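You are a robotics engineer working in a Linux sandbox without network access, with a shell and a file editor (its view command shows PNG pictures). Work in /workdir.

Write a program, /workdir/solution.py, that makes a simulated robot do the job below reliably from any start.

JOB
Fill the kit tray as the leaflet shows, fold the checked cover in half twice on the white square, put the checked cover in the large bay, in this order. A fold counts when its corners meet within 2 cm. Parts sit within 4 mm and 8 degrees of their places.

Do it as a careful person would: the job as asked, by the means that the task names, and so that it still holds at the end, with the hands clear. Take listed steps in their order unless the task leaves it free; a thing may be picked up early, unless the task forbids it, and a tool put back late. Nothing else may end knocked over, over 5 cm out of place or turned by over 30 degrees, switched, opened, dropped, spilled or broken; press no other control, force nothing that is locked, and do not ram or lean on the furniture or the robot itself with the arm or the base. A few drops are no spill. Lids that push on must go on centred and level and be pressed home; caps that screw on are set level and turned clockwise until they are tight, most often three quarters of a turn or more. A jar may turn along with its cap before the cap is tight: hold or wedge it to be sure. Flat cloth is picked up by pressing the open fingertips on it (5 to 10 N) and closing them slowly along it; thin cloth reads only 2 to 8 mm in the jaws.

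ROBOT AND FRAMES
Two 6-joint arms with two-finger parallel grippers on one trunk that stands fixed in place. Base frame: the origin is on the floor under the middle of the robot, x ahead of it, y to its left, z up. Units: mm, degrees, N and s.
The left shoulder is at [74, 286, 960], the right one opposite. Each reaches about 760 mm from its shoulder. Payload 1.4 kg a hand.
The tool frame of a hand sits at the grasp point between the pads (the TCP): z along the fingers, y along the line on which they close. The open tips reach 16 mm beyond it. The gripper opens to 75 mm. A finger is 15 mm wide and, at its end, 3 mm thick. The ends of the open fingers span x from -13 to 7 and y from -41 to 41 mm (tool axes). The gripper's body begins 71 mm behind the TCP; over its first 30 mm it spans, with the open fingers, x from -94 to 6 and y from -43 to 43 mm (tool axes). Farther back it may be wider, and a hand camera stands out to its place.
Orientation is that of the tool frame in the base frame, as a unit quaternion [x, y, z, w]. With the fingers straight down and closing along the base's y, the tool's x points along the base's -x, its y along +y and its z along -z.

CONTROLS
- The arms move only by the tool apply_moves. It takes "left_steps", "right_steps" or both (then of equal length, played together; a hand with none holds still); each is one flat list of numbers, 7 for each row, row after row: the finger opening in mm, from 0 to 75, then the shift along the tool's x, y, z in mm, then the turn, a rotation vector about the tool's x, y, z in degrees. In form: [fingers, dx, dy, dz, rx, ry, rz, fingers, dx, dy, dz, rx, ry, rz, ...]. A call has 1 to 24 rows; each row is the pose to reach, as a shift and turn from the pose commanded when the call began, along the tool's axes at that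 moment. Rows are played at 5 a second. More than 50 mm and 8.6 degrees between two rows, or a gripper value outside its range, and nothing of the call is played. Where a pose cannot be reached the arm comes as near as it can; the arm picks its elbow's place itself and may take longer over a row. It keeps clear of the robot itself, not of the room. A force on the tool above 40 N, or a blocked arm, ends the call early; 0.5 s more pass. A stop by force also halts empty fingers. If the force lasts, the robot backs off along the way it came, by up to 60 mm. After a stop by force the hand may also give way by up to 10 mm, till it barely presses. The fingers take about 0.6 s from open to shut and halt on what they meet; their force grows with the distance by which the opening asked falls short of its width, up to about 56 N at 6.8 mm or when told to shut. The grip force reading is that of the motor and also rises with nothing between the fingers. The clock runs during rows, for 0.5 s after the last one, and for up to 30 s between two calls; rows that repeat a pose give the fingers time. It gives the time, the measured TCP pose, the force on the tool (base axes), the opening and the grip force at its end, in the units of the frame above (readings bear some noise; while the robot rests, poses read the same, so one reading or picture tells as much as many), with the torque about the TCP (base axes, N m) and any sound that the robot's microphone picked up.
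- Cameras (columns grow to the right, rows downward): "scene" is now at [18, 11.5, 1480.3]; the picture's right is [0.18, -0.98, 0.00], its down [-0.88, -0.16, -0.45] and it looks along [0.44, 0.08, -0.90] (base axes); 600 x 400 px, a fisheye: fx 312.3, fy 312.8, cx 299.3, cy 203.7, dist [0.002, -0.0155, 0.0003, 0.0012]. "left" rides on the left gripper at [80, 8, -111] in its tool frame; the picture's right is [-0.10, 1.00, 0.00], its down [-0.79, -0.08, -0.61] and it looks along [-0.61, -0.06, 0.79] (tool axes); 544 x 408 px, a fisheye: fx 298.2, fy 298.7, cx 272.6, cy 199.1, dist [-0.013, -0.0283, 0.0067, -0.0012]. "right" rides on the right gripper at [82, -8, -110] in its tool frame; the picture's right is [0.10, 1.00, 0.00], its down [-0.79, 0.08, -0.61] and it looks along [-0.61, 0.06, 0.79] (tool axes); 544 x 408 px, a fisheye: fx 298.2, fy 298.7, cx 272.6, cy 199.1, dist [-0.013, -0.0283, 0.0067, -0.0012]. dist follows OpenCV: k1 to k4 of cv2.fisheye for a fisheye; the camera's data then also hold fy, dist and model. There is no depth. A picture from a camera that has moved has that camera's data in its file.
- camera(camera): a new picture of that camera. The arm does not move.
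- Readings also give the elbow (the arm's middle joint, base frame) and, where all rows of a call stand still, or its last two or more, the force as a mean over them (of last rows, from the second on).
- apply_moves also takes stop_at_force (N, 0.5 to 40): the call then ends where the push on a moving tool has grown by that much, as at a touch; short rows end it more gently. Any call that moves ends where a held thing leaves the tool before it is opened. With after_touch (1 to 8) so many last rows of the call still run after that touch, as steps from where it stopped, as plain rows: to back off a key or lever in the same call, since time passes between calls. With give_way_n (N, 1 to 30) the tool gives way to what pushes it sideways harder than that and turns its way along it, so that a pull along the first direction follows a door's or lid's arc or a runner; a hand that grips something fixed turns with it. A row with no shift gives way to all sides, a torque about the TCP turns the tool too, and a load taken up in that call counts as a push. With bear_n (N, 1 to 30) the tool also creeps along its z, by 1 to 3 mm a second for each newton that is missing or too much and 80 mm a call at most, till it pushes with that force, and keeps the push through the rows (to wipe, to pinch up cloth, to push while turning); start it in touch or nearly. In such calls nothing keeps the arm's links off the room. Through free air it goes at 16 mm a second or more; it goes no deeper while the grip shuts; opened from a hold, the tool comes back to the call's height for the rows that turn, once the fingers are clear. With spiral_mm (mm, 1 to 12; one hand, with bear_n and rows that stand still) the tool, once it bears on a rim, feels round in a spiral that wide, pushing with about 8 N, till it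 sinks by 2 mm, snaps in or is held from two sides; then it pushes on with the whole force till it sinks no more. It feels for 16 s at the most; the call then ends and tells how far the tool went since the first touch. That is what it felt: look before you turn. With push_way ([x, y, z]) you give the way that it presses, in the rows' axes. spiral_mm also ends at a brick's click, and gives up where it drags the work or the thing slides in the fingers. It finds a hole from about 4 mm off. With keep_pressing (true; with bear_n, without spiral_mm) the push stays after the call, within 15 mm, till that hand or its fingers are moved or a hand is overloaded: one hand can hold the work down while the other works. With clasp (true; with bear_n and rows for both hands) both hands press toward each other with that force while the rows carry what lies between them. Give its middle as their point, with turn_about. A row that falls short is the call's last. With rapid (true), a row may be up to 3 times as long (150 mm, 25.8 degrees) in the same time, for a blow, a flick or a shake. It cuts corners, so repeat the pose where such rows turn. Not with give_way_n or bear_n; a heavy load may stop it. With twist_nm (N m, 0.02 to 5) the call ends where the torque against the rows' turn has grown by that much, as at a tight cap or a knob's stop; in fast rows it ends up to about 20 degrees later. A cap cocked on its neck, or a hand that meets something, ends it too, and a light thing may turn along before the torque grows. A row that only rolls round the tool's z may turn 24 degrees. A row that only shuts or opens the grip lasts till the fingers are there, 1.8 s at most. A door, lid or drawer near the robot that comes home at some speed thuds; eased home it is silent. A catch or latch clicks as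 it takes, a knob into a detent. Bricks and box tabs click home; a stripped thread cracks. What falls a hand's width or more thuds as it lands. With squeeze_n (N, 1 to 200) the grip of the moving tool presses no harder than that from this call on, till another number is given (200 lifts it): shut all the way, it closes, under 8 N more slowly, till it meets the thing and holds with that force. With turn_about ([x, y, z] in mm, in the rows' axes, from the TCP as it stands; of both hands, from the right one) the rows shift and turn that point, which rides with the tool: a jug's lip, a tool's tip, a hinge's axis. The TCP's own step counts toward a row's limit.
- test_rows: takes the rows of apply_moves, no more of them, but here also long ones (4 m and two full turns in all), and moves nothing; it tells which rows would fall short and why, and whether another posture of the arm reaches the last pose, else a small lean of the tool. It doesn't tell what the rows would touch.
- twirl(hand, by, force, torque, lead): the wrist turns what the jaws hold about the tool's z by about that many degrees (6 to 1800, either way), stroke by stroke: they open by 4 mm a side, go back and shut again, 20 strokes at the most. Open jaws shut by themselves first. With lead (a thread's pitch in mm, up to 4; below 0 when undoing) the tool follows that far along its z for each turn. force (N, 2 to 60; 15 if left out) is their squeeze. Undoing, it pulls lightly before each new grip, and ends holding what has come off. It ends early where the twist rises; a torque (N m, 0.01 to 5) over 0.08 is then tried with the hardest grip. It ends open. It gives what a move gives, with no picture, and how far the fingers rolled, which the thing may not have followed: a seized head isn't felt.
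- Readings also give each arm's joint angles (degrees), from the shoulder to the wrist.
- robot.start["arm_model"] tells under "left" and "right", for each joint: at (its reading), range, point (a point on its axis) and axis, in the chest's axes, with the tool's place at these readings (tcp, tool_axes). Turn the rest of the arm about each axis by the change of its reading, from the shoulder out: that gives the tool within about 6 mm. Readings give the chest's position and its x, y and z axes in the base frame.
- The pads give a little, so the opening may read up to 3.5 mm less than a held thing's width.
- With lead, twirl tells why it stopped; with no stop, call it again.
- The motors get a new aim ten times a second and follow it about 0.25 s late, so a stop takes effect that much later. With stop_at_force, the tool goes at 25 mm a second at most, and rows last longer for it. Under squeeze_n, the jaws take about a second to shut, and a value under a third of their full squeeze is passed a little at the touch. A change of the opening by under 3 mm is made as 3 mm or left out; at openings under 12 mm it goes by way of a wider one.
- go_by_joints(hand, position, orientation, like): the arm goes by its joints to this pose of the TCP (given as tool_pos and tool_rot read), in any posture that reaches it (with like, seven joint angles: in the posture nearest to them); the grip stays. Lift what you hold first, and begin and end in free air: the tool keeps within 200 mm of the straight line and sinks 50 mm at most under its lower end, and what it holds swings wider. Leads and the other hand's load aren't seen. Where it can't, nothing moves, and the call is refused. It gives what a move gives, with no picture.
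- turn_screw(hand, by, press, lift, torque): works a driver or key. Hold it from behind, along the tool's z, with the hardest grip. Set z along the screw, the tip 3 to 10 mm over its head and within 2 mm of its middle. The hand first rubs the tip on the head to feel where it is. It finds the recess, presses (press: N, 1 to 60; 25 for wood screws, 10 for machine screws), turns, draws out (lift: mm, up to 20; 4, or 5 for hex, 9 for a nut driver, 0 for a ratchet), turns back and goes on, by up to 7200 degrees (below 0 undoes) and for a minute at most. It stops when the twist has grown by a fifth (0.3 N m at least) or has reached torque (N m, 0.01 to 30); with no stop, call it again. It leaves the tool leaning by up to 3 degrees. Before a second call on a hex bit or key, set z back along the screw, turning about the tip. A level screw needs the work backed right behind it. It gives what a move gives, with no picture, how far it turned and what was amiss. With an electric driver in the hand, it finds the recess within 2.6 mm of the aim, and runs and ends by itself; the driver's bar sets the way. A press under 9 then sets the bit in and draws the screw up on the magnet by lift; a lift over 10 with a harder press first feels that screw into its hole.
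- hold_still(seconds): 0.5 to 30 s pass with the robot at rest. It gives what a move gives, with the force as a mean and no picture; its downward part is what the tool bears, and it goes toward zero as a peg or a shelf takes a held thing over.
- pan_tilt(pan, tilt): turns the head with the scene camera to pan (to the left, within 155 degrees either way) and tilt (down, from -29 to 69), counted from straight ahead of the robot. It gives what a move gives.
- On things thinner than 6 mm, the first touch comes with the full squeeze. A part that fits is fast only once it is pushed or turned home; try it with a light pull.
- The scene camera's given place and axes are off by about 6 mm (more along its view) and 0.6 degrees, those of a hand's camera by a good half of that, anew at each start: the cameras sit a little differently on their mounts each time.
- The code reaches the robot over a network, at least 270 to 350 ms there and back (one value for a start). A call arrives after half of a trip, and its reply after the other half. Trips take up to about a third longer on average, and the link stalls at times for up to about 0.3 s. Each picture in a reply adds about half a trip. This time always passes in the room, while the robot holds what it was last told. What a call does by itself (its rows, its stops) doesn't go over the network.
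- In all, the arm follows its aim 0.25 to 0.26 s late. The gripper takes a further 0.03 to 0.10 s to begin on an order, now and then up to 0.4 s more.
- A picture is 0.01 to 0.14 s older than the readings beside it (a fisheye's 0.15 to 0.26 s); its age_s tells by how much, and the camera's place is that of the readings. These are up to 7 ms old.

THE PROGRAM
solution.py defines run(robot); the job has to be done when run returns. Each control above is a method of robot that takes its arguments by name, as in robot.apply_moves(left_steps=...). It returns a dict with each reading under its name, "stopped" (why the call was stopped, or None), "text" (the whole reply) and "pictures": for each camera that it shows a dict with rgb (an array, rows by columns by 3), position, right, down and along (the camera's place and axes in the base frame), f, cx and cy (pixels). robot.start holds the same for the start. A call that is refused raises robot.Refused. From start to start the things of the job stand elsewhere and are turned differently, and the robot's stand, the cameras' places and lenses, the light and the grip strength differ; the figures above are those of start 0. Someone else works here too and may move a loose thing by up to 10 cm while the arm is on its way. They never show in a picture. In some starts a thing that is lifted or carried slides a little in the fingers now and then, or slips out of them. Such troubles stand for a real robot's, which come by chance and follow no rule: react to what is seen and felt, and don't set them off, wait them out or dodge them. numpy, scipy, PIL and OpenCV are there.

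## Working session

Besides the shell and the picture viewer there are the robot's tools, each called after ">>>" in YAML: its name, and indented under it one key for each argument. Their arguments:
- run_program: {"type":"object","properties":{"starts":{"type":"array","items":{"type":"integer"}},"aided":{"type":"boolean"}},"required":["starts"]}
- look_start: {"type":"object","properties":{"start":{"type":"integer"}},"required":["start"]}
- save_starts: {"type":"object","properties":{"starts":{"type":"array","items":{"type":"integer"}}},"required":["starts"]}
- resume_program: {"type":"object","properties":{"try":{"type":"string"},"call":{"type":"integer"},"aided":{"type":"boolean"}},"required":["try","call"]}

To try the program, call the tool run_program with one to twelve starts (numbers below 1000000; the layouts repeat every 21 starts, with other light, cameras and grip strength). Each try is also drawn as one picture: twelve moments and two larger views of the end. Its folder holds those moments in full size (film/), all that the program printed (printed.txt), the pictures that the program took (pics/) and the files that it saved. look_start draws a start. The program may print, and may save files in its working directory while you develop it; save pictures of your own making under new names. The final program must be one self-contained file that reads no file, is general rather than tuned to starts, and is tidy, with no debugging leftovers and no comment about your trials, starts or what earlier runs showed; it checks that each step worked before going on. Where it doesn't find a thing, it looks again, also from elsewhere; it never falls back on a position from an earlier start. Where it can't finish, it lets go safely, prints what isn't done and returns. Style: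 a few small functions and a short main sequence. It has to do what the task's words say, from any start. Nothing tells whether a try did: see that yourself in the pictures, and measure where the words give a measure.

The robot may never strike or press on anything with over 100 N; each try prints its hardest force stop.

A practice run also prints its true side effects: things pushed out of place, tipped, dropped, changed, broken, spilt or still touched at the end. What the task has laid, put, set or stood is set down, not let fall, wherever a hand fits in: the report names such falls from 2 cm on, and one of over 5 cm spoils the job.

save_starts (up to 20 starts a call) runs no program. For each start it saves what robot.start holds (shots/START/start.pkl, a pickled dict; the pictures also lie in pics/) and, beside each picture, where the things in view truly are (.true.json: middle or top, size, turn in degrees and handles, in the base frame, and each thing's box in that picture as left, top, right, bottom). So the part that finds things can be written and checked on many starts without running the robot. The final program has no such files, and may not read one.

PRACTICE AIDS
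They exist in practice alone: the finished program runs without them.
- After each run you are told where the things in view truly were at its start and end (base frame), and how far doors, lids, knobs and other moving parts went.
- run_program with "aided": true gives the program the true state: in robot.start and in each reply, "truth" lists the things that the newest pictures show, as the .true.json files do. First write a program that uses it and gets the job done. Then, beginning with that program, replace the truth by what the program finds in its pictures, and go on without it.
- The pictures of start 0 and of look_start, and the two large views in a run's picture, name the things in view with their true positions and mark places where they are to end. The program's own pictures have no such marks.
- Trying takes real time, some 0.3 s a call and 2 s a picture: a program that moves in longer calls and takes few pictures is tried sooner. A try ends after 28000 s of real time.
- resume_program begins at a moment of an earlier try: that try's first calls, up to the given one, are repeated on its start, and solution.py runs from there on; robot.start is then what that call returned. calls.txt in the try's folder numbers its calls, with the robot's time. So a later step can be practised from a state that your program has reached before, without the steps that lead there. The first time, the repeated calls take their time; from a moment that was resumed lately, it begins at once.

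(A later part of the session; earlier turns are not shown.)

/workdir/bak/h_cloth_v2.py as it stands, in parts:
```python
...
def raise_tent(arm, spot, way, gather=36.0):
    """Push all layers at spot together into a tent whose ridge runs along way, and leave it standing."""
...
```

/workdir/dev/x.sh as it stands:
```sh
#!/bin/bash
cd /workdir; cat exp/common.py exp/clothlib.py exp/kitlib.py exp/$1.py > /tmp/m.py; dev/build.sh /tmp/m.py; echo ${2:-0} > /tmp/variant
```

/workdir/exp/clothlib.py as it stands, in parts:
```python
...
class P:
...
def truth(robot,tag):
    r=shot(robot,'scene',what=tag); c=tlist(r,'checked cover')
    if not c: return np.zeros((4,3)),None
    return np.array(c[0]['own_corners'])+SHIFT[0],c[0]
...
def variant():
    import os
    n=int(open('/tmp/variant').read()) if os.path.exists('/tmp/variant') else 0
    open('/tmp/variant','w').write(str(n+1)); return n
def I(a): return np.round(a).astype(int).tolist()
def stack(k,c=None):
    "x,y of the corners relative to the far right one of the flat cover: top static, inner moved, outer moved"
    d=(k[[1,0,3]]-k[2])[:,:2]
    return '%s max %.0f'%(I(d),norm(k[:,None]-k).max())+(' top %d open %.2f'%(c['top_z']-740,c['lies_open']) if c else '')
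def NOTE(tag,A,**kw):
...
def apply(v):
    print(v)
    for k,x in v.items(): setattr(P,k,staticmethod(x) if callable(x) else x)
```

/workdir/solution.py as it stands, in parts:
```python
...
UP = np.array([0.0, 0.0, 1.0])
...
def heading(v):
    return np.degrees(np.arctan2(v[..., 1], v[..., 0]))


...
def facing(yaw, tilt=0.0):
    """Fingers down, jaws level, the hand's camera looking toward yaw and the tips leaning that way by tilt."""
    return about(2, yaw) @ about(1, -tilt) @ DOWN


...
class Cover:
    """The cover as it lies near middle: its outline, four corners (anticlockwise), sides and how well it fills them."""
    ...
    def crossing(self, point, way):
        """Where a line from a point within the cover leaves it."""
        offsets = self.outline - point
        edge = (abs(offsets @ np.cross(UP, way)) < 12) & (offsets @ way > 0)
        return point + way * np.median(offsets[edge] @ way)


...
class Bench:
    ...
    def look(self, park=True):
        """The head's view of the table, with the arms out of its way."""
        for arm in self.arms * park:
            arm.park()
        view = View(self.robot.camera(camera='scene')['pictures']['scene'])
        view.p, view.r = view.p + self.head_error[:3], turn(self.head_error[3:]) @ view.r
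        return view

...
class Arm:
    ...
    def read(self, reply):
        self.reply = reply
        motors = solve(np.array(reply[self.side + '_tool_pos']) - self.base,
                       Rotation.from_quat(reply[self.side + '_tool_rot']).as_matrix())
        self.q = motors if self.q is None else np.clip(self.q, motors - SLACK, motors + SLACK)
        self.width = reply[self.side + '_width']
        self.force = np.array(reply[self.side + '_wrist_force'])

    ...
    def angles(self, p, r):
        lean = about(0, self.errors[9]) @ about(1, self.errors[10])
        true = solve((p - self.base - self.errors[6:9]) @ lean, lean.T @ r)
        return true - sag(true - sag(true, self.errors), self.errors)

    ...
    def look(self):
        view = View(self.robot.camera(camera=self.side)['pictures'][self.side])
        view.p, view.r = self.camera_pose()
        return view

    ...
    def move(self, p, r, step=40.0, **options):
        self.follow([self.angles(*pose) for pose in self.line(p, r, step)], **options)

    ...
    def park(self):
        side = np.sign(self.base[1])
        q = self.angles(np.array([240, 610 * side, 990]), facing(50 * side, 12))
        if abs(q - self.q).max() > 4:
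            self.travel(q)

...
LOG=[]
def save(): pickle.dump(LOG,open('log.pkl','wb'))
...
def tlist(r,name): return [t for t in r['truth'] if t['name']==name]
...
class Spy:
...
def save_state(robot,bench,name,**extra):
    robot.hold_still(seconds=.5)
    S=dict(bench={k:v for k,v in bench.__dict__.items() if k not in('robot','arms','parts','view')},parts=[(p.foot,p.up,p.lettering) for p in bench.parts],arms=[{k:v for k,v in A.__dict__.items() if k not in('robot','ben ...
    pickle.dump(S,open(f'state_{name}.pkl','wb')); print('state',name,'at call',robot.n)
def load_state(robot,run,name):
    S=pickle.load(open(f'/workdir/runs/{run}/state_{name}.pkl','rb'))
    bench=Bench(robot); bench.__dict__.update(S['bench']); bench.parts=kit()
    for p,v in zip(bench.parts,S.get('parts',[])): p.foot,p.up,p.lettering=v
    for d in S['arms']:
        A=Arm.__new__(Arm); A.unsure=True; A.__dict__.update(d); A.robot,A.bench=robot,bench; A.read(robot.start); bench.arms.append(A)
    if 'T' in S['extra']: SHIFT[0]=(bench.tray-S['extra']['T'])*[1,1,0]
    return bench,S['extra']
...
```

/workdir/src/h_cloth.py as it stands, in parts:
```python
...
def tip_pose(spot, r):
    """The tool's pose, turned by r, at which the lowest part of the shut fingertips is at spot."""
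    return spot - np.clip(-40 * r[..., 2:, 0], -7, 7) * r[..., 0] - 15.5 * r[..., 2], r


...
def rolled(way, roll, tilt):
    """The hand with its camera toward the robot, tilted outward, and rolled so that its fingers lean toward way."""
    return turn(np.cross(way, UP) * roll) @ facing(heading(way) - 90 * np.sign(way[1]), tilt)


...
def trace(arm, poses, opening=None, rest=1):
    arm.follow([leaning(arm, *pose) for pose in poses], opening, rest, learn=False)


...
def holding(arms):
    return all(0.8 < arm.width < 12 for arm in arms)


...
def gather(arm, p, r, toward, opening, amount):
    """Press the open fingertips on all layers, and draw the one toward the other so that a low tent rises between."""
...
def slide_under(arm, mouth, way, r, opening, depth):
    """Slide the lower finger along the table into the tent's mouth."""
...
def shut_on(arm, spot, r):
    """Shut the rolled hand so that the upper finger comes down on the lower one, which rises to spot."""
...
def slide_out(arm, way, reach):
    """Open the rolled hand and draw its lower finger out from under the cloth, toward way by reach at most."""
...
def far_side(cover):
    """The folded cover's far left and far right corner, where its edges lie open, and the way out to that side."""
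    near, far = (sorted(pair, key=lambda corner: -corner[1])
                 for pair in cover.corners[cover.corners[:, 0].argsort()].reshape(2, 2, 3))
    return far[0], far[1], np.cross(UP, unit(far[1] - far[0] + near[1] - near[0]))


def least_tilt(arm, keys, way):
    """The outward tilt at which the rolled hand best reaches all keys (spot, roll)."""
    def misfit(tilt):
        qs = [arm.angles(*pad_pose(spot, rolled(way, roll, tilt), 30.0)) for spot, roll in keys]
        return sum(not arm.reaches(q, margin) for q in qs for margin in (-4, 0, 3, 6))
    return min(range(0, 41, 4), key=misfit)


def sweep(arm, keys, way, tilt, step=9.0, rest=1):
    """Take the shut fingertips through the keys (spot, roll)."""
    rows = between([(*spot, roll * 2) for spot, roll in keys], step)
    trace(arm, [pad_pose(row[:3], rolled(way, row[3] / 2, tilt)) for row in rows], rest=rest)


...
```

```bash
cd /workdir; cat src/h_cloth.py src/c_cover.py exp/clothlib.py exp/k1.py; cat dev/t60.py dev/t61.py
```

```text
# ---------------------------------------------------------------- moves on cloth

def tip_pose(spot, r):
    """The tool's pose, turned by r, at which the lowest part of the shut fingertips is at spot."""
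    return spot - np.clip(-40 * r[..., 2:, 0], -7, 7) * r[..., 0] - 15.5 * r[..., 2], r


def pad_pose(spot, r, opening=0.0):
    """The tool's pose, rolled on its side by r, at which the end of the lower pad is at spot."""
    return spot - 15.5 * r[:, 2] + np.sign(r[2, 1]) * r[:, 1] * opening / 2, r


def rolled(way, roll, tilt):
    """The hand with its camera toward the robot, tilted outward, and rolled so that its fingers lean toward way."""
    return turn(np.cross(way, UP) * roll) @ facing(heading(way) - 90 * np.sign(way[1]), tilt)


def leaning(arm, p, r):
    """The joint angles for the pose, leant outward about the fingertips no more than the arm's reach needs."""
    way = heading(p - arm.base)
    rs = about(2, way) @ about(1, -np.arange(0, 56, 2)) @ about(2, -way) @ r
    qs = arm.angles(p + 15.5 * (r - rs)[..., 2], rs)
    return qs[in_range(qs, 4).argmax()]


def between(keys, step):
    """Rows at most step apart on the straight lines through the keys."""
    keys = np.array(keys, float)
    return [row for a, b in zip(keys, keys[1:]) for row in np.linspace(a, b, int(norm(b - a) / step) + 2)[1:]]


def trace(arm, poses, opening=None, rest=1):
    arm.follow([leaning(arm, *pose) for pose in poses], opening, rest, learn=False)


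def carry(poses, step, rest=2):
    """Take the hands, in step with each other, in straight lines to their poses."""
    count = max(len(arm.line(*pose, step)) for arm, pose in poses.items())
    aims = {arm: arm.aims([arm.angles(*x) for x in arm.line(*pose, count=count)]) for arm, pose in poses.items()}
    play({arm: rows + rows[-1:] * rest for arm, rows in aims.items()}, {})


def hover(poses, opening):
    for arm, (p, r) in list(poses.items())[::-1]:
        arm.travel(leaning(arm, p + 55 * UP, r), opening=opening)


def press(poses, force):
    """Come down from the hover and press the fingertips on the cloth. Gives the aims that keep them pressed."""
    carry({arm: (p + 14 * UP, r) for arm, (p, r) in poses.items()}, 15)
    aims = {}
    for arm, (p, r) in poses.items():
        arm.settle(p + 7 * UP, r, 1.5, 2)
        path = [arm.angles(p + height * UP, r) for height in (3, 1, 0)]
        rows = arm.aims(path)
        aims[arm] = rows + [rows[-1] + share * strain(path[-1], -force * UP) for share in (0.5, 1, 1)]
    play(aims, {})
    return {arm: rows[-1] for arm, rows in aims.items()}


def close_slowly(aims, width=0.0):
    """Close the fingers to width while the arms keep their aims; cloth that gives makes the robot stop on the way."""
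    for _ in range(4):
        start = max(min(arm.width, arm.opening) for arm in aims)
        widths = np.maximum(width, np.arange(start - 4, min(start, width) - 12, -4))
        if not play({arm: [aim] * len(widths) for arm, aim in aims.items()}, dict.fromkeys(aims, widths))['stopped']:
            break


def holding(arms):
    return all(0.8 < arm.width < 12 for arm in arms)


def let_go(arms):
    """Open the upright fingers by and by and draw them up out of the cloth."""
    poses = {arm: arm.pose() for arm in arms}
    play({arm: arm.aims([leaning(arm, p + height * UP, r) for height in (0, 0, 1, 5, 20, 45, 85, 85)])
          for arm, (p, r) in poses.items()}, {arm: [arm.width + gap for gap in (4, 10, 18, 22)] for arm in arms})


def gather(arm, p, r, toward, opening, amount):
    """Press the open fingertips on all layers, and draw the one toward the other so that a low tent rises between."""
    hover({arm: (p, r)}, opening)
    press({arm: (p, r)}, P.tent_force)
    q = arm.angles(p, r)
    moving = arm.angles(p + 20 * toward, r) - q
    extra = arm.friction(q, np.where(abs(moving) > 0.5, np.sign(moving), arm.way)) + strain(q, -P.tent_force * UP)
    for _ in range(3):
        shut = np.minimum(amount, np.arange(opening - min(arm.width, opening) + 4, amount + 12, 4))
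        if not play({arm: [arm.angles(p + toward * s / 2, r) + extra for s in shut]}, {arm: opening - shut})['stopped']:
            break
    stands, axes = arm.pose()
    return toward * (toward @ (stands + 15.5 * axes[:, 2] - p - 15.5 * r[:, 2]))


def slide_under(arm, mouth, way, r, opening, depth):
    """Slide the lower finger along the table into the tent's mouth."""
    def pose(ahead, height):
        return pad_pose(mouth + ahead * way + height * UP, r, opening)
    out = np.cross(way, UP) * np.sign(way[1])
    peek = pose(-50, 30)[0] + 50 * out, r
    arm.travel(leaning(arm, peek[0] + 30 * UP, r), opening=opening)
    arm.move(*peek, rest=3)
    NOTE('peek', arm, mouth=mouth, way=way, out=out)
    arm.move(*pose(-30, 14), 15)
    arm.settle(*pose(-22, 6), 1.5, 3)
    NOTE('mouth', arm)
    trace(arm, [pose(-22, height) for height in (2, -2, -6)], rest=2)
    level = (arm.pose()[0] - pose(-22, 0)[0])[2]
    trace(arm, [pose(ahead, level + P.scrape) for ahead in np.arange(-18, depth + 4, 4)], rest=2)
    NOTE('in', arm, aim=pose(depth, 0), level=level)
    return level


def shut_on(arm, spot, r):
    """Shut the rolled hand so that the upper finger comes down on the lower one, which rises to spot."""
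    widths = np.linspace(arm.opening, 0, 9)[1:]
    aims = arm.aims([arm.angles(*pad_pose(spot - 10 * UP * width / arm.opening, r, width)) for width in widths])
    play({arm: aims}, {arm: widths})
    close_slowly({arm: aims[-1]})
    return holding([arm])


def slide_out(arm, way, reach):
    """Open the rolled hand and draw its lower finger out from under the cloth, toward way by reach at most."""
    p, r = arm.pose()
    steps = [(0, 0, 6), (0, -2, 12), (0, -3, 18), (.1, -3, 22), (.3, -2, 22), (.55, 1, 22), (.8, 9, 22), (1, 35, 22),
             (1, 80, 22)]
    trace(arm, [pad_pose(p + 15.5 * r[:, 2] + share * reach * way + height * UP, r, width - 2)
                for share, height, width in steps], [width for *_, width in steps])


# ---------------------------------------------------------------- the first fold

def holds(arm, spots, ridges, skews=range(-36, 49, 12)):
    """Ways to pinch up a ridge at the first spot and take it through the others: cost, poses and joint angles.

    The hand leans outward no more than the arm's reach needs, at the first spot with its jaws level."""
    skew, flip = np.array(list(product(skews, (0, 180)))).T[..., None, None]
    spots, leans = np.array(spots)[:, None], np.arange(0, 53, 4)
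    yaw = np.array(ridges)[:, None] + flip + skew
    way = np.where(np.arange(len(spots))[:, None] > 0, heading(spots - arm.base), yaw)
    p, r = tip_pose(spots, about(2, way) @ about(1, -leans) @ about(2, -way) @ facing(yaw))
    qs = arm.angles(p + 4 * UP, r)
    usable = in_range(qs, 4)
    found = []
    for k in np.flatnonzero(usable.any(2).all(1)):
        least = k, np.arange(len(spots)), usable[k].argmax(1)
        slant = leans[least[2]]
        if abs(np.diff(qs[least], axis=0)).max() < 120 and all(arm.reaches(q) and arm.room(q, 40.0) > 1 for q in qs[least]):
            found.append(((skew[k].item() / 15) ** 2 + (slant[0] / 25) ** 2 + (slant.max() / 40) ** 2,
                          list(zip(p[least], r[least])), [arm.balls(q) for q in qs[least]]))
    return found


def plan_first_fold(bench, corners, grips):
    """The cost and the poses by which both hands take the cover up across its middle and trail it down double."""
    ridge, span, plans = heading(grips[0] - grips[1]), norm(grips[0] - grips[1]), [(np.inf, None)]
    for x, aside in product((365, 385, 345, 325, 305), (20, -10)):
        if x < bench.square[0] - 105 or x + 175 > bench.leaflet[0] + LEAFLET[0, 0]:
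            continue
        options = []
        for arm, grip, side in zip(bench.arms, grips, (1, -1)):
            end = at([x - 68, bench.square[1] + aside + side * span / 2])
            run = [end + [ahead, 0, height] for ahead, height in ((232, 166), (180, 135), (128, 105), (0, 6))]
            options.append(holds(arm, [grip, grip + 168 * UP, *run], [ridge] * 2 + [90] * 4))
        plans += [(a[0] + b[0] + abs(x - 365) / 60 + (aside < 0) * 0.3, dict(zip(bench.arms, (a[1], b[1]))))
                  for a, b in product(*options) if all(gap_between(*pair) > 22 for pair in zip(a[2], b[2]))]
    return min(plans, key=lambda plan: plan[0])


def side_grips(corners, cover=None):
    """Where to pinch the flat cover: just inside the middles of its left and right edge."""
    a, b, c, d = max((np.roll(corners, k, 0) for k in range(4)), key=lambda k: (k[1] - k[0])[0])
    ahead = unit(b - a + c - d)
    left, middle = np.cross(UP, ahead), corners.mean(0) + ahead
    return [(cover.crossing(middle, side * left) if cover else middle + 151 * side * left) - 14 * side * left for side in (1, -1)]


def drag_nearer(bench, cover):
    """Draw the flat cover toward the right arm, under the left hand's fingertips."""
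    arm = bench.arms[0]
    shift = at(bench.square) + [-30, -25, 0] - cover.middle
    corner = max(cover.corners, key=lambda corner: corner @ unit(shift))
    p, r = tip_pose(corner + 45 * unit(cover.middle - corner), facing(heading(shift) + 90))
    hover({arm: (p, r)}, 30.0)
    press({arm: (p, r)}, 6.0)
    path = [arm.angles(spot, r) for spot in between([p, p + shift], 6)]
    play({arm: [aim + strain(q, -6 * UP + 3 * unit(shift)) for aim, q in zip(arm.aims(path), path)]}, {})
    trace(arm, [(arm.pose()[0] + height * UP, r) for height in (3, 15, 45, 80)])


def fold_first(bench, plan):
    grip, lifted, start, *run = [dict(zip(plan, poses)) for poses in zip(*plan.values())]
    hover(grip, 40.0)
    close_slowly(press(grip, 7.0))
    held = holding(plan)
    if held:
        carry({arm: (p + 30 * UP, r) for arm, (p, r) in grip.items()}, 10)
        held = holding(plan)
    if held:
        carry(lifted, 13, rest=3)
        carry(start, 25, rest=5)
        for poses in run:
            carry(poses, 12, rest=2 * (poses is run[-1]))
    else:
        carry({arm: (p + 5 * UP, r) for arm, (p, r) in grip.items()}, 10)
    let_go(plan)
    return held


# ---------------------------------------------------------------- the second fold and the way to the bay

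def far_side(cover):
    """The folded cover's far left and far right corner, where its edges lie open, and the way out to that side."""
    near, far = (sorted(pair, key=lambda corner: -corner[1])
                 for pair in cover.corners[cover.corners[:, 0].argsort()].reshape(2, 2, 3))
    return far[0], far[1], np.cross(UP, unit(far[1] - far[0] + near[1] - near[0]))


def least_tilt(arm, keys, way):
    """The outward tilt at which the rolled hand best reaches all keys (spot, roll)."""
    def misfit(tilt):
        qs = [arm.angles(*pad_pose(spot, rolled(way, roll, tilt), 30.0)) for spot, roll in keys]
        return sum(not arm.reaches(q, margin) for q in qs for margin in (-4, 0, 3, 6))
    return min(range(0, 41, 4), key=misfit)


def sweep(arm, keys, way, tilt, step=9.0, rest=1):
    """Take the shut fingertips through the keys (spot, roll)."""
    rows = between([(*spot, roll * 2) for spot, roll in keys], step)
    trace(arm, [pad_pose(row[:3], rolled(way, row[3] / 2, tilt)) for row in rows], rest=rest)


def fold_second(bench, cover):
    """Take the strip's left end by a tent, draw it clear of the tray and turn it over onto the right end."""
    arm, inset, depth = bench.arms[0], P.inset, 18.0
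    left, right, out = far_side(cover)
    way = np.cross(out, UP)
    mouth = cover.crossing((left + right) / 2 - inset * out, -way)
    pull = max(0.0, bench.square[1] - 45 - right[1])
    start, goal = mouth + (depth - pull) * way + 15 * UP, right - inset * out - (depth + pull) * way
    tilt = least_tilt(arm, [(mouth - 20 * way + 5 * UP, 60), (start, 50), (goal + 14 * UP, -50)], way)
    p, r = tip_pose(mouth + depth * way + 2 * UP, facing(heading(way)))
    aside = gather(arm, p, r, -out, P.open2, P.amount2)
    arm.move(p + aside + 9 * UP, r, rest=2)
    trace(arm, [(p + aside + height * UP, r) for height in (12, 20, 35, 55, 80)])
    mouth, start = mouth + aside + P.shift2 * out, start + aside + P.shift2 * out
    NOTE('tent2', arm, tilt=tilt, mouth=mouth)
    slide_under(arm, mouth, way, rolled(way, 60, tilt), 40.0, depth)
    if not shut_on(arm, mouth + depth * way + 15 * UP, rolled(way, 60, tilt)):
        slide_out(arm, -way, 45)
        return False
    NOTE('shut2', arm)
    sweep(arm, [(mouth + depth * way + 15 * UP, 60), (start + 15 * UP, 50)], way, tilt, rest=2)
    goal = far_side(Cover(bench.look(park=False), bench.square))[1] - (inset - P.outward) * out - (depth - P.beyond) * way
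    NOTE('pulled', arm, goal=goal, start=start)
    arc = [(0, 0, 50), (0.06, 15, 37), (0.2, P.top - 15, 6), (0.45, P.top - 15, -50), (0.8, P.top - 18, -50), (1, 0, -50)]
    sweep(arm, [(start + share * (goal + 14 * UP - start) + height * UP, roll) for share, height, roll in arc], way, tilt)
    NOTE('over', arm)
    held = holding([arm])
    slide_out(arm, way, 45)
    return held


def stow(bench, cover):
    """The left hand raises a tent at the stack's open end, the right one takes it there and trails it into the bay."""
    helper, arm = bench.arms
    inset, depth = P.inset3, P.depth3
    left, right, out = far_side(cover)
    way = np.cross(UP, out)
    mouth = cover.crossing((left + right) / 2 - inset * out, -way)
    p, r = tip_pose(mouth + P.in3 * way + 4 * UP, facing(heading(way), -P.tilt3))
    aside = gather(helper, p, r, -out, P.open3, P.amount3)
    NOTE('g3', helper)
    mouth = mouth + aside + P.shift3 * out
    tilt = least_tilt(arm, [(mouth - 25 * way + 5 * UP, 60), (mouth + depth * way + 200 * UP, 20)], way)
    slide_under(arm, mouth, way, rolled(way, 60, tilt), P.gap3, depth)
    grip = mouth + depth * way
    held = shut_on(arm, grip + P.rise3 * UP, rolled(way, 60, tilt))
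    NOTE('held3', arm)
    trace(helper, [(p + aside + height * (UP + 0.3 * way), r) for height in (0, 5, 12, 20, 35, 55, 80)])
    helper.park()
    if not held:
        slide_out(arm, -way, 45)
        return False
    NOTE('shut3', arm, tilt=tilt)
    sweep(arm, [(grip + ahead * way + height * UP, roll) for ahead, height, roll in
                ((0, 15, 60), (14, 45, 35), (42, 80, 15), (70, 120, 10), (70, 160, 10), (50, 205, 10))], way, tilt, 12, rest=2)
    NOTE('hang3', arm)
    way, length = about(2, bench.tray[2])[:, 1], 150 - depth
    bay = placed(np.array([75 - inset, -65, FLOOR]), bench.tray)
    keys = [(bay + ahead * way + height * UP, roll) for ahead, height, roll in P.lay(length)]
    tilt = least_tilt(arm, keys[-2:], way)
    arm.follow([leaning(arm, *pose) for pose in arm.line(*pad_pose(keys[0][0], rolled(way, keys[0][1], tilt)), 25)], rest=4)
    sweep(arm, keys[:4], way, tilt)
    NOTE('mid3', arm)
    sweep(arm, keys[3:], way, tilt)
    NOTE('laid3', arm, tilt=tilt)
    held = holding([arm])
    p, r = arm.pose()
    steps = [(0, 0, 6), (0, 0, 12), (0, 1, 18), (6, 6, 20), (14, 16, 20), (22, 30, 20), (30, 50, 20), (35, 90, 20)]
    trace(arm, [(p - back * way + height * UP, r) for back, height, _ in steps], [width for *_, width in steps])
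    return held


# ---------------------------------------------------------------- finding the cover

def from_above(view, image, middle, half, step, height=2.0):
    """The image as it would show straight from above on a level round middle, and the places of its pixels."""
    offsets = np.arange(-half, half + 0.1, step)
    grid = at(middle, height) + np.stack(np.meshgrid(offsets, offsets, [0], indexing='ij'), -1)[:, :, 0]
    return sample(image.astype(np.float32), view.project(grid)), grid


class Cover:
    """The cover as it lies near middle: its outline, four corners (anticlockwise), sides and how well it fills them."""

    def __init__(self, view, middle):
        shade, grid = from_above(view, -view.red * (abs(view.blue) < 0.35), middle, 400, 1.5)
        mask = shrink(grow(shade > 0.19, 16), 16)
        contours = cv2.findContours(mask.astype(np.uint8), cv2.RETR_EXTERNAL, cv2.CHAIN_APPROX_NONE)[0]
        if not contours or max(map(cv2.contourArea, contours)) < 3000:
            raise Trouble('the cover is not in sight')
        columns, rows = max(contours, key=cv2.contourArea)[:, 0].T
        self.outline = grid[rows, columns] - 2 * UP
        flat = self.outline[:, :2].astype(np.float32)
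        box = np.array([at(xy) for xy in cv2.boxPoints(cv2.minAreaRect(flat))])
        self.middle = box.mean(0)
        box = np.array(sorted(box, key=lambda corner: heading(corner - self.middle)))
        self.sides = np.sort(norm(box[:2] - box[1:3]))
        self.filled = cv2.contourArea(flat) / self.sides.prod()
        self.corners = np.array([self.corner(box[k], box[k - 1], box[k - 3]) for k in range(4)])

    def corner(self, near, before, after):
        """Where the edges meet that run from near the one point toward the other two."""
        axes = unit(np.array([before, after]) - near)
        own = (self.outline - near) @ axes.T
        lines = []
        for along, across in (own.T, own.T[::-1]):
            edge = (along > across + 10) & (along < 75) & (across < 35)
            lines.append(np.polyfit(along[edge], across[edge], 1) if edge.sum() > 8 else (0, 0))
        (a, b), (c, d) = lines
        return near + np.linalg.solve([[-a, 1], [1, -c]], [b, d]) @ axes

    def tip(self, way):
        """The corner that sticks out farthest along way, and the way in from it."""
        near = self.outline[(self.outline @ way).argmax()]
        inward = unit(self.outline[abs(norm(self.outline - near) - 45) < 10].mean(0) - near)
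        corner = self.corner(near, *(near + about(2, side) @ inward for side in (45, -45)))
        return corner, inward

    def crossing(self, point, way):
        """Where a line from a point within the cover leaves it."""
        offsets = self.outline - point
        edge = (abs(offsets @ np.cross(UP, way)) < 12) & (offsets @ way > 0)
        return point + way * np.median(offsets[edge] @ way)
SHIFT=[0]
class P:
    scrape=-1.5; open2=66.; amount2=24.; shift2=5
    tent_force=14.; inset=76.; outward=0; beyond=0; top=48; inset3=70.; depth3=20.; in3=42.; tilt3=15; gap3=38.; rise3=18; open3=66.; amount3=24.; shift3=11; held=0; first3=12
    lay=staticmethod(lambda n:[(85,n+75,0),(68,n+12,0),(38,n-18,0),(5,n-50,0),(-25,n-82,5),(75-n+4,20,20),(75-n,14,30)])
def truth(robot,tag):
    r=shot(robot,'scene',what=tag); c=tlist(r,'checked cover')
    if not c: return np.zeros((4,3)),None
    return np.array(c[0]['own_corners'])+SHIFT[0],c[0]
def handshot(A,tag):
    return shot(A.robot,A.side,what=tag,campose=A.camera_pose(),pose=A.pose(),width=A.width)
def variant():
    import os
    n=int(open('/tmp/variant').read()) if os.path.exists('/tmp/variant') else 0
    open('/tmp/variant','w').write(str(n+1)); return n
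def I(a): return np.round(a).astype(int).tolist()
def stack(k,c=None):
    "x,y of the corners relative to the far right one of the flat cover: top static, inner moved, outer moved"
    d=(k[[1,0,3]]-k[2])[:,:2]
    return '%s max %.0f'%(I(d),norm(k[:,None]-k).max())+(' top %d open %.2f'%(c['top_z']-740,c['lies_open']) if c else '')
def NOTE(tag,A,**kw):
    r=handshot(A,tag); c=tlist(r,'checked cover'); p,R=A.pose(); tip=p+15.5*R[:,2]
    LOG[-1]['kw']=kw
    k=np.array(c[0]['own_corners'])+SHIFT[0] if c else None
    if tag in('g3','tent3') and c: print(' ',tag,stack(k),end='')
    if tag in('shut2','pulled','over','shut3','hang3','laid3') and c: print(' ',tag,A.width,'corners-tip',I((k-tip)[[0,3] if tag in('shut2','pulled') else [0,3,1,2]]),end='')
    if tag=='pinched' and c: print('corner err',I(kw['corner']-k[0]),'swing %.0f cost %.1f'%(kw['swing'],kw['cost']),A.width,end='')
    if tag=='fetched' and c: print(' fetched',A.width,stack(k),I(k[0]-tip))
    if tag=='in': print(' in',I(p-kw['aim'][0]),'lvl %.1f'%kw['level'],end='')
    if 'tilt' in kw: print(' tilt',kw['tilt'],end='')
    if tag=='pulled' and c: print(' goal-k',I((kw['goal']-k[[1,2]])[:,:2]))
def apply(v):
    print(v)
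    for k,x in v.items(): setattr(P,k,staticmethod(x) if callable(x) else x)
def run(robot):
  try:
    robot=Spy(robot)
    bench,arms,r,T,x=setup(robot); SHIFT[0]=(bench.tray-T)*[1,1,0]
    cover=Cover(bench.look(),bench.square); save_state(robot,bench,'flat',T=T)
    cost,plan=plan_first_fold(bench,cover.corners,side_grips(cover.corners,cover))
    ok=fold_first(bench,plan); cover=Cover(bench.look(),bench.square); k,c=truth(robot,'1done')
    print('fold1',ok,'%.1f'%cost,I((k[[0,1]]-k[[3,2]])[:,:2]),I((k[[0,3]]-k[[1,2]])[:,:2]),cover.sides,'%.2f'%cover.filled,I(cover.middle-at(bench.square))); save_state(robot,bench,'strip',T=T)
    ok=fold_second(bench,cover); cover=Cover(bench.look(),bench.square); k,c=truth(robot,'2done')
    print('\nfold2',ok,stack(k,c),cover.sides,'%.2f'%cover.filled); save_state(robot,bench,'folded',T=T)
    ok=stow(bench,cover); bench.look(); k,c=truth(robot,'3done')
    print('\nstow',ok,stack(k,c),'in bay',I(np.array(c['centre'])-tlist(LOG[-1],'large bay')[0]['top']))
  finally: save()
import sys,os; sys.path.insert(0,'dev')
from t52 import *
part=kit()[4]; ims=[]; sh=[]
V=[(View(e['pic']),e['foot']*[1,1,0]+TABLE*UP) for run in('105_start0','105_start3') for e in load(run) if e.get('what')=='look' and e['name']=='pincushion'][1:5]
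for s in (5,11):
    e=[e for e in load(f'014_start{s}')[1:] if e['t']['name']=='pincushion'][-1]; v=View(e['pic']); v.p,v.r=e['campose']; v.p=v.p-8*UP; V.append((v,e['c']*[1,1,0]+TABLE*UP))
for v,c in V:
    g=patch(c,21,1.5); f=g[part.match(v,g).argmax()]; f0=f
    f,up,share=part.fit(v,f,UP,np.diag([4,4,1,.3,.3,0])[:5]); print((f-f0).round(1),round(share,2))
    ax=toward(v,f,up); o=np.concatenate([b.outline(v,f,ax) for b in part.bands])[:,0]@ax.T+f
    u=(v.project(f+UP*22)*2.5).astype(int); cut=lambda im:np.pad(im,((200,200),(200,200),(0,0)))[u[1]+40:u[1]+360,u[0]+50:u[0]+350][::-1,::-1]
    ims.append(cut(draw(v,v.project(o),k=2.5)))
    s=v.soft@part.bands[1].mix; sh.append(cut(cv2.resize(np.repeat(np.clip(s*2+100,0,255).astype(np.uint8)[...,None],3,2),None,fx=2.5,fy=2.5)))
sheet(ims+sh,6)
import sys,os; sys.path.insert(0,'dev')
from t52 import *
def views(name,runs):
    return [(View(e['pic']),e['foot']*[1,1,0]+TABLE*UP) for run in runs for e in load(run) if e.get('what')=='look' and e['name']==name]
def test(part,finder,V):
    zs,ss=[],[]
    for v,c in V:
        g=patch(c,21,1.5); f=g[finder.match(v,g).argmax()]
        f,up,share=part.fit(v,f,UP,np.diag([6,6,1,.3,.3,0])[:5],(8,6,4,3))
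        for _ in range(2): f,up,share=part.fit(v,f,UP,np.diag([6,6,6,.3,.3,0])[:5],(2,1.5))
        zs.append(f[2]-TABLE); ss.append(share)
    return np.round(zs,1),np.round(np.mean(ss),2)
if __name__=='__main__':
  runs=('105_start0','105_start3')
  V=views('pincushion',runs); K=kit()
  for hb in (24,25.5,27,28.5,30):
    p=Part('x',24,45,(0,0),19,24,[Band((303,20,.15),(-.6,2,-1.4),[(0,24),(hb,24)],topped=False)]); print(hb,*test(p,K[4],V))
  V=views('needle tube',runs)
  for r,h in ((11.3,58),(11.0,58),(11.3,57),(11,57)):
    p=Part('x',r,h,(0,0),19,24,[Band((235,25,.15),(-1,1.3,-.3),[(0,r),(h-1.5,r),(h,r-1.5)])]); print(r,h,*test(p,K[2],V))
```

>>> resume_program:
  try: "105_start0"
  call: 51
  aided: true

```text
start 0: the program ran to its end; ended at 809 s after 300 calls; force stops 0; side effects: none; picture: runs/109_start0/film.png
truly, at the start (base frame, mm): thread spool middle [560.0, -173.0, 768.0], turned -54.0 degrees; thread spool middle [661.0, -327.0, 768.0], turned 97.0 degrees; braid reel middle [413.0, -484.0, 760.0], turned 20.0 degrees; needle tube middle [553.0, -472.0, 769.0], turned 164.0 degrees; button tin middle [705.0, -253.0, 760.0], turned 84.0 degrees; pincushion middle [580.0, -78.0, 763.0], turned 54.0 degrees; checked cover middle [456.0, 142.0, 741.0], its own corners [[339.0, 331.0, 741.0], [270.0, 37.0, 742.0], [564.0, -39.0, 741.0], [633.0, 256.0, 741.0]], 100% lying open; white square top [435.0, 140.0, 740.0], turned -90.0 degrees; large bay top [375.0, -290.0, 745.0], turned -90.0 degrees; kit tray middle [375.0, -225.0, 758.0], turned -90.0 degrees
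truly, at the end (base frame, mm): thread spool middle [438.0, -159.0, 773.0], turned -55.0 degrees; thread spool middle [439.0, -97.0, 773.0], turned 129.0 degrees; braid reel middle [375.0, -97.0, 765.0], turned 110.0 degrees; needle tube middle [376.0, -159.0, 774.0], turned -145.0 degrees; button tin middle [312.0, -96.0, 765.0], turned -90.0 degrees; pincushion middle [312.0, -159.0, 767.0], turned 73.0 degrees; checked cover middle [456.0, 142.0, 741.0], its own corners [[339.0, 331.0, 741.0], [270.0, 37.0, 742.0], [564.0, -39.0, 741.0], [633.0, 256.0, 741.0]], 100% lying open; white square top [435.0, 140.0, 740.0], turned -90.0 degrees; large bay top [375.0, -290.0, 745.0], turned -90.0 degrees; fabric roll middle [380.0, 905.0, 775.0], turned -90.0 degrees; fabric roll middle [455.0, 905.0, 775.0], turned -90.0 degrees

pink spool cost 2.4 r [28, 0, 30] | -1.7 -1.2 67.0 | 0.2 -1.3 33.0 | 1.7 -0.2 32.8 | 0.3 -0.6 32.4 | 0.7 -0.4 33.0 | 1.1 0.6 2.9 home True 745.0 0
teal spool cost 1.3 r [16, 10, 10] | 2.2 -2.4 68.5 | 3.0 0.9 33.2 | -0.3 0.3 33.8 | -0.2 0.5 2.8 home True 745.0 0
needle tube cost 1.2 r [16, -20, 30] | 3.4 1.2 73.1 | -1.0 -0.1 15.9 | -0.0 -0.5 16.3 SLIP -4.3 0.3 0.6 39>66 | 6.1 3.1 5.7 home True 745.0 0
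braid reel cost 2.0 r [8, -30, 60] | -0.0 1.5 70.4 | -0.1 -1.5 32.0 | -0.0 0.3 33.0 | 0.2 0.1 3.2 home True 745.0 0
pincushion cost 3.8 r [20, 20, 40] SLIP -1.3 0.1 -0.3 59>90 | 0.5 -1.6 68.9 | -0.3 -0.0 15.9 | 2.3 1.7 2.5 home True 745.0 0 spot pincushion 0.26
button tin cost 5.5 r [36, 10, 50]
button tin cost inf TROUBLE the button tin is out of reach
 spot pincushion 0.26
button tin cost 5.5 r [36, 10, 50]
button tin cost 13.9 r [54, 20, 90]
button tin cost 5.9 r [36, 10, 50]
button tin cost 30011.3 r [44, -30, -234] home None 740.0 0 spot pincushion 0.25
button tin cost 2.2 r [16, -30, 50]
button tin cost 3.2 r [12, -10, -49] | -1.5 -1.1 68.7 | 0.3 -0.4 17.1 | 1.2 0.2 2.2 home True 745.0 0
calls 300
```

```bash
cd /workdir; cat exp/k4.py exp/k5.py dev/show.py dev/mouth3.py; grep -n "def stow" -A22 bak/src_1900/h_cloth.py | head -40; cp -r src bak/src_2100
```

```text
VAR=[('059_start9',{}),('059_start1',{}),('059_start2',{}),('059_start6',{})]
def run(robot):
  try:
    name,a=VAR[variant()]; apply(a)
    robot=Spy(robot); bench,ex=load_state(robot,name,'strip')
    cover=Cover(bench.look(),bench.square)
    ok=fold_second(bench,cover); cover=Cover(bench.look(),bench.square); k,c=truth(robot,'2done')
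    print('\n=>',ok,stack(k,c),cover.sides,'%.2f'%cover.filled); save_state(robot,bench,'folded',T=ex['T'])
  finally: save()
VAR=[('073_start9',{}),('074_start1',{}),('075_start2',{})]
def run(robot):
  try:
    name,a=VAR[variant()]; apply(a)
    robot=Spy(robot); bench,ex=load_state(robot,name,'folded')
    cover=Cover(bench.look(),bench.square)
    ok=stow(bench,cover); bench.look(); k,c=truth(robot,'3done')
    print('\n=>',ok,stack(k,c),'in bay',I(np.array(c['centre'])-tlist(LOG[-1],'large bay')[0]['top']))
  finally: save()
import sys; sys.path.insert(0,'/workdir/dev')
from lib import *
run=sys.argv[1]; want=sys.argv[2].split(',') if len(sys.argv)>2 else None; cols=int(sys.argv[3]) if len(sys.argv)>3 else 4
ims=[]
for rn in run.split(','):
  for l in load(rn):
    if 'pic' not in l: continue
    name=l['side'][0]+':'+str(l.get('what'))
    if want and not any(name==w or (w.endswith('*') and name.startswith(w[:-1])) for w in want): continue
    rgb=l['pic']['rgb']
    if l['side']=='scene':
        v=View(l['pic']); c=[t for t in l['truth'] if t['name']=='checked cover'] if l.get('truth') else []
        u=v.project(np.array(c[0]['centre'] if c else [400,200,740.])).astype(int)
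        im=cv2.copyMakeBorder(rgb,200,200,200,200,0)[u[1]+140:u[1]+260,u[0]+120:u[0]+280,::-1]
    else: im=rgb[::-1,::-1,::-1][48:,32:512]
    im=cv2.resize(np.ascontiguousarray(im),(400,300),interpolation=cv2.INTER_CUBIC); cv2.putText(im,name,(3,14),0,.5,(0,255,255),1); ims.append(im)
sheet(ims,cols)
import sys; sys.path.insert(0,'/workdir/dev')
class P: pass
from lib import *
ims=[]
for run in sys.argv[1].split(','):
    for l in load(run):
        if 'mouth' in l.get('kw',{}) and 'out' in l['kw']:
            v=View(l['pic']); v.p,v.r=l['campose']; k=l['kw']
            g=k['mouth']+np.arange(-45,45,.3)[None,:,None]*k['out']+np.arange(48,-12,-.3)[:,None,None]*UP
            im=sample(v.rgb,v.project(g))[...,::-1].astype(np.uint8).copy()
            cv2.line(im,(125,150),(175,150),(0,0,255),1); cv2.putText(im,run[:3]+l['what'],(3,14),0,.5,(0,0,255),1); ims.append(im)
sheet(ims,int(sys.argv[2]))
261:def stow(bench, cover):
262-    """The left hand raises a tent at the stack's open end, the right one takes it there and trails it into the bay."""
263-    helper, arm = bench.arms
264-    inset, depth = P.inset3, P.depth3
265-    left, right, out = far_side(cover)
266-    way = np.cross(UP, out)
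267-    mouth = cover.crossing((left + right) / 2 - inset * out, -way)
268-    p, r = tip_pose(mouth + P.in3 * way + 4 * UP, facing(heading(-way), P.tilt3))
269-    aside = gather(helper, p, r, -out, P.open3, P.amount3)
270-    NOTE('g3', helper)
271-
272-    def leave():
273-        helper.move(p + aside + 9 * UP, r, rest=2)
274-        trace(helper, [(p + aside + height * UP, r) for height in (12, 20, 35, 55, 80)])
275-        NOTE('tent3', helper)
276-        helper.park()
277-    if not P.held:
278-        leave()
279-    mouth = mouth + aside + P.shift3 * out
280-    tilt = least_tilt(arm, [(mouth - 25 * way + 5 * UP, 60), (mouth + depth * way + 200 * UP, 20)], way)
281-    slide_under(arm, mouth, way, rolled(way, 60, tilt), 44.0, P.first3 if P.held else depth)
282-    if P.held:
283-        leave()
```

```bash
cd /workdir; python3 - <<'E'
s=open('src/h_cloth.py').read()
a=s.index('def fold_second'); b=s.index("    NOTE('shut3'")
new='''def raise_tent(arm, mouth, way, out, amount):
    """Leave a low tent in the strip's end, that runs from mouth along way. Gives where its mouth has come to be."""
    poses = [tip_pose(mouth + DEPTH * way + 2 * UP, facing(heading(way), tilt)) for tilt in range(0, 45, 4)]
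    p, r = next((pose for pose in poses if arm.angles(*pose)[2] > 45), poses[-1])
    aside = gather(arm, p, r, -out, P.open2, amount)
    arm.move(p + aside + 9 * UP, r, rest=2)
    trace(arm, [(p + aside + height * UP, r) for height in (12, 20, 35, 55, 80)])
    return mouth + aside + P.shift2 * out


def end_of(cover, side):
    """The middle of the cover's left (1) or right (-1) end, the way in from there, and the way to its far side."""
    left, right, out = far_side(cover)
    way = side * np.cross(out, UP)
    return cover.crossing((left + right) / 2 - P.inset * out, -way), way, out


def fold_second(bench, cover):
    """Take the strip's left end by a tent, draw it clear of the tray and turn it over onto the right end.

    A tent is raised in the right end first, by which the stack can be taken up later. Gives its mouth."""
    arm, helper = bench.arms
    mouth, way, out = end_of(cover, 1)
    end = end_of(cover, -1)[0]
    pull = max(0.0, bench.square[1] - 45 - end[1])
    tilt = least_tilt(arm, [(mouth - 20 * way + 5 * UP, 60), (mouth + (DEPTH - pull) * way + 15 * UP, 50),
                            (end - (DEPTH + pull) * way + 14 * UP, -50)], way)
    mouth = raise_tent(arm, mouth, way, out, P.amount2)
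    start = mouth + (DEPTH - pull) * way + 15 * UP
    NOTE('tent2', arm, tilt=tilt, mouth=mouth)
    slide_under(arm, mouth, way, rolled(way, 60, tilt), 40.0, DEPTH)
    if not shut_on(arm, mouth + DEPTH * way + 15 * UP, rolled(way, 60, tilt)):
        slide_out(arm, -way, 45)
        return None
    NOTE('shut2', arm)
    sweep(arm, [(mouth + DEPTH * way + 15 * UP, 60), (start + 15 * UP, 50)], way, tilt, rest=2)
    end, inward, out = end_of(Cover(bench.look(park=False), bench.square), -1)
    end = raise_tent(helper, end, inward, out, P.amount3)
    NOTE('tent3', helper)
    helper.park()
    goal = end + (DEPTH + P.short) * inward + P.outward * out + P.land * UP
    NOTE('pulled', arm, goal=goal, start=start)
    arc = [(0, 0, 50), (0.06, 15, 37), (0.2, P.top - 15, 6), (0.45, P.top - 15, -50), (0.8, P.top - 18, -50), (1, 0, -50)]
    sweep(arm, [(start + share * (goal - start) + height * UP, roll) for share, height, roll in arc], way, tilt)
    NOTE('over', arm)
    held = holding([arm])
    slide_out(arm, way, 45)
    return end if held else None


def stow(bench, cover, tent):
    """The right hand takes the stack by the tent at its open end and trails it into the bay."""
    arm, inset, depth = bench.arms[1], P.inset3, P.depth3
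    mouth, way, out = end_of(cover, -1)
    mouth = mouth + out * ((tent - mouth) @ out)
    tilt = least_tilt(arm, [(mouth - 25 * way + 5 * UP, 60), (mouth + depth * way + 200 * UP, 20)], way)
    slide_under(arm, mouth, way, rolled(way, 60, tilt), P.gap3, depth)
    grip = mouth + depth * way
    held = shut_on(arm, grip + P.rise3 * UP, rolled(way, 60, tilt))
    NOTE('held3', arm)
    if not held:
        slide_out(arm, -way, 45)
        return False
'''
s=s[:a]+new+s[b:]
s=s.replace("# ---------------------------------------------------------------- the second fold and the way to the bay\n","# ---------------------------------------------------------------- the second fold and the way to the bay\n\nDEPTH = 18.0  # how far in from its end the folded cover is gripped\n\n")
open('src/h_cloth.py','w').write(s)
E
sed -i 's/^    tent_force=14.; inset=76.;/    short=4; land=26; tent_force=14.; inset=76.;/; s/gap3=38\./gap3=44./' exp/clothlib.py
cat > exp/m1.py <<'E'
VAR=[('059_start9',{}),('059_start1',{}),('059_start2',{}),('059_start6',{})]
def run(robot):
  try:
    name,a=VAR[variant()]; apply(a)
    robot=Spy(robot); bench,ex=load_state(robot,name,'strip')
    cover=Cover(bench.look(),bench.square)
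    tent=fold_second(bench,cover); cover=Cover(bench.look(),bench.square); k,c=truth(robot,'2done')
    print('\n=>',tent,stack(k,c),cover.sides,'%.2f'%cover.filled); save_state(robot,bench,'folded',T=ex['T'],tent=tent)
    if tent is None: return
    ok=stow(bench,cover,tent); bench.look(); k,c=truth(robot,'3done')
    print('\n=>',ok,stack(k,c),'in bay',I(np.array(c['centre'])-tlist(LOG[-1],'large bay')[0]['top']))
  finally: save()
E
dev/x.sh m1; python3 -m py_compile solution.py && echo ok
```

```text
1670 solution.py
ok
```

>>> resume_program:
  try: "059_start9"
  call: 75
  aided: true

```text
start 9: the program ran to its end; ended at 350 s after 77 calls; force stops 0; side effects: none; picture: runs/110_start9/film.png
truly, at the start (base frame, mm): thread spool middle [698.0, -395.0, 768.0], turned 22.0 degrees; thread spool middle [553.0, -143.0, 768.0], turned -168.0 degrees; braid reel middle [395.0, -449.0, 760.0], turned -39.0 degrees; needle tube middle [520.0, -239.0, 769.0], turned -92.0 degrees; button tin middle [634.0, 46.0, 760.0], turned 123.0 degrees; pincushion middle [612.0, -322.0, 763.0], turned -173.0 degrees; checked cover middle [429.0, 167.0, 741.0], its own corners [[261.0, 311.0, 741.0], [285.0, 10.0, 742.0], [588.0, 28.0, 741.0], [564.0, 330.0, 741.0]], 100% lying open; white square top [435.0, 140.0, 740.0], turned -90.0 degrees; large bay top [375.0, -290.0, 745.0], turned -90.0 degrees; kit tray middle [375.0, -225.0, 758.0], turned -90.0 degrees
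truly, at the end (base frame, mm): thread spool middle [698.0, -395.0, 768.0], turned 22.0 degrees; thread spool middle [553.0, -143.0, 768.0], turned -168.0 degrees; braid reel middle [395.0, -449.0, 760.0], turned -39.0 degrees; needle tube middle [520.0, -239.0, 769.0], turned -92.0 degrees; button tin middle [634.0, 46.0, 760.0], turned 123.0 degrees; pincushion middle [612.0, -322.0, 763.0], turned -173.0 degrees; checked cover middle [366.0, -219.0, 757.0], its own corners [[439.0, -359.0, 748.0], [416.0, -67.0, 761.0], [425.0, -75.0, 746.0], [444.0, -371.0, 746.0]], 50% lying open; white square top [435.0, 140.0, 740.0], turned -90.0 degrees; large bay top [375.0, -290.0, 745.0], turned -90.0 degrees; fabric roll middle [380.0, 905.0, 775.0], turned -90.0 degrees; fabric roll middle [455.0, 905.0, 775.0], turned -90.0 degrees; fabric roll middle [380.0, 980.0, 775.0], turned -90.0 degrees
{}
 tilt 20 in [4, 5, 4] lvl 2.9  shut2 4.0 corners-tip [[40, 16, -15], [49, 25, -15]]  tent3 [[-4, 0], [-41, 283], [-35, 291]] max 293  pulled 4.0 corners-tip [[43, 21, -19], [49, 28, -16]] goal-k [[-68, 14], [-72, 14]]
  over 3.4 corners-tip [[48, 24, 17], [53, 23, 19], [69, -14, -25], [74, -15, -24]]
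=> [359.2  92.1 740. ] [[-5, 1], [-20, -13], [-14, -21]] max 25 top 32 open 0.27 [154.3 157.8] 0.86
state folded at call 50
 in [2, 1, 3] lvl 2.8  shut3 2.7 corners-tip [[54, -14, -5], [59, -22, -8], [69, -2, -16], [69, -4, -15]] tilt 4  hang3 2.7 corners-tip [[53, -9, 10], [59, -12, 17], [68, -51, -199], [69, -54, -198]]  laid3 2.7 corners-tip [[56, -10, -1], [60, -21, 1], [35, 278, 1], [43, 270, -15]] tilt 0
=> True [[-9, 8], [14, -284], [19, -296]] max 306 top 39 open 0.50 in bay [-9, 71, 12]
```

>>> resume_program:
  try: "059_start1"
  call: 77
  aided: true

```text
start 1: the program ran to its end; ended at 367 s after 77 calls; force stops 0; side effects: none; picture: runs/111_start1/film.png
truly, at the start (base frame, mm): thread spool middle [525.0, -154.0, 768.0], turned -146.0 degrees; thread spool middle [674.0, -300.0, 768.0], turned -95.0 degrees; braid reel middle [589.0, -328.0, 760.0], turned -99.0 degrees; needle tube middle [514.0, -433.0, 769.0], turned -73.0 degrees; button tin middle [587.0, -66.0, 760.0], turned 68.0 degrees; pincushion middle [568.0, -243.0, 763.0], turned 92.0 degrees; checked cover middle [466.0, 197.0, 741.0], its own corners [[303.0, 347.0, 741.0], [316.0, 45.0, 742.0], [620.0, 53.0, 741.0], [606.0, 355.0, 741.0]], 100% lying open; white square top [435.0, 190.0, 740.0], turned -90.0 degrees; large bay top [375.0, -240.0, 745.0], turned -90.0 degrees; kit tray middle [375.0, -175.0, 758.0], turned -90.0 degrees
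truly, at the end (base frame, mm): thread spool middle [525.0, -154.0, 768.0], turned -146.0 degrees; thread spool middle [674.0, -300.0, 768.0], turned -95.0 degrees; braid reel middle [589.0, -328.0, 760.0], turned -99.0 degrees; needle tube middle [514.0, -433.0, 769.0], turned -73.0 degrees; button tin middle [587.0, -66.0, 760.0], turned 68.0 degrees; pincushion middle [568.0, -243.0, 763.0], turned 92.0 degrees; checked cover middle [375.0, -130.0, 765.0], its own corners [[376.0, -146.0, 767.0], [366.0, 44.0, 741.0], [415.0, -9.0, 768.0], [371.0, -258.0, 746.0]], 46% lying open; white square top [435.0, 190.0, 740.0], turned -90.0 degrees; large bay top [375.0, -240.0, 745.0], turned -90.0 degrees; fabric roll middle [380.0, 955.0, 775.0], turned -90.0 degrees
{}
 tilt 8 in [0, 2, 2] lvl 2.2  shut2 2.6 corners-tip [[58, 33, -2], [62, 29, -6]]  tent3 [[-2, 4], [-26, 296], [-21, 295]] max 299  pulled 2.6 corners-tip [[62, 31, 7], [67, 29, 4]] goal-k [[-75, 9], [-77, 13]]
  over 2.2 corners-tip [[58, -22, 4], [60, -25, -10], [77, -5, -25], [79, -8, -24]]
=> [355.  155.2 740. ] [[-2, 3], [-19, -18], [-16, -17]] max 27 top 34 open 0.27 [152.7 156. ] 0.87
state folded at call 49
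 in [4, 1, 4] lvl 4.1  shut3 1.5 corners-tip [[64, -10, -13], [67, -9, -15], [81, 9, -17], [83, 6, -16]] tilt 12  hang3 1.5 corners-tip [[39, -38, -183], [-34, -14, -45], [83, -40, -201], [85, -43, -200]]  laid3 1.5 corners-tip [[-5, 150, 8], [-10, 38, -13], [-15, 340, -18], [34, 287, 9]] tilt 0
=> True [[-49, 53], [-39, -137], [-44, -249]] max 302 top 53 open 0.46 in bay [0, 110, 20]
```

```bash
cd /workdir; rm -f m.png; python3 dev/show.py 110_start9,111_start1 'r:tent3,l:over,s:2done,r:peek,r:mouth,r:in,r:held3' 7; python3 -c "
import cv2; print(cv2.imread('m.png').shape)"
```

```text
(600, 2800, 3)
```

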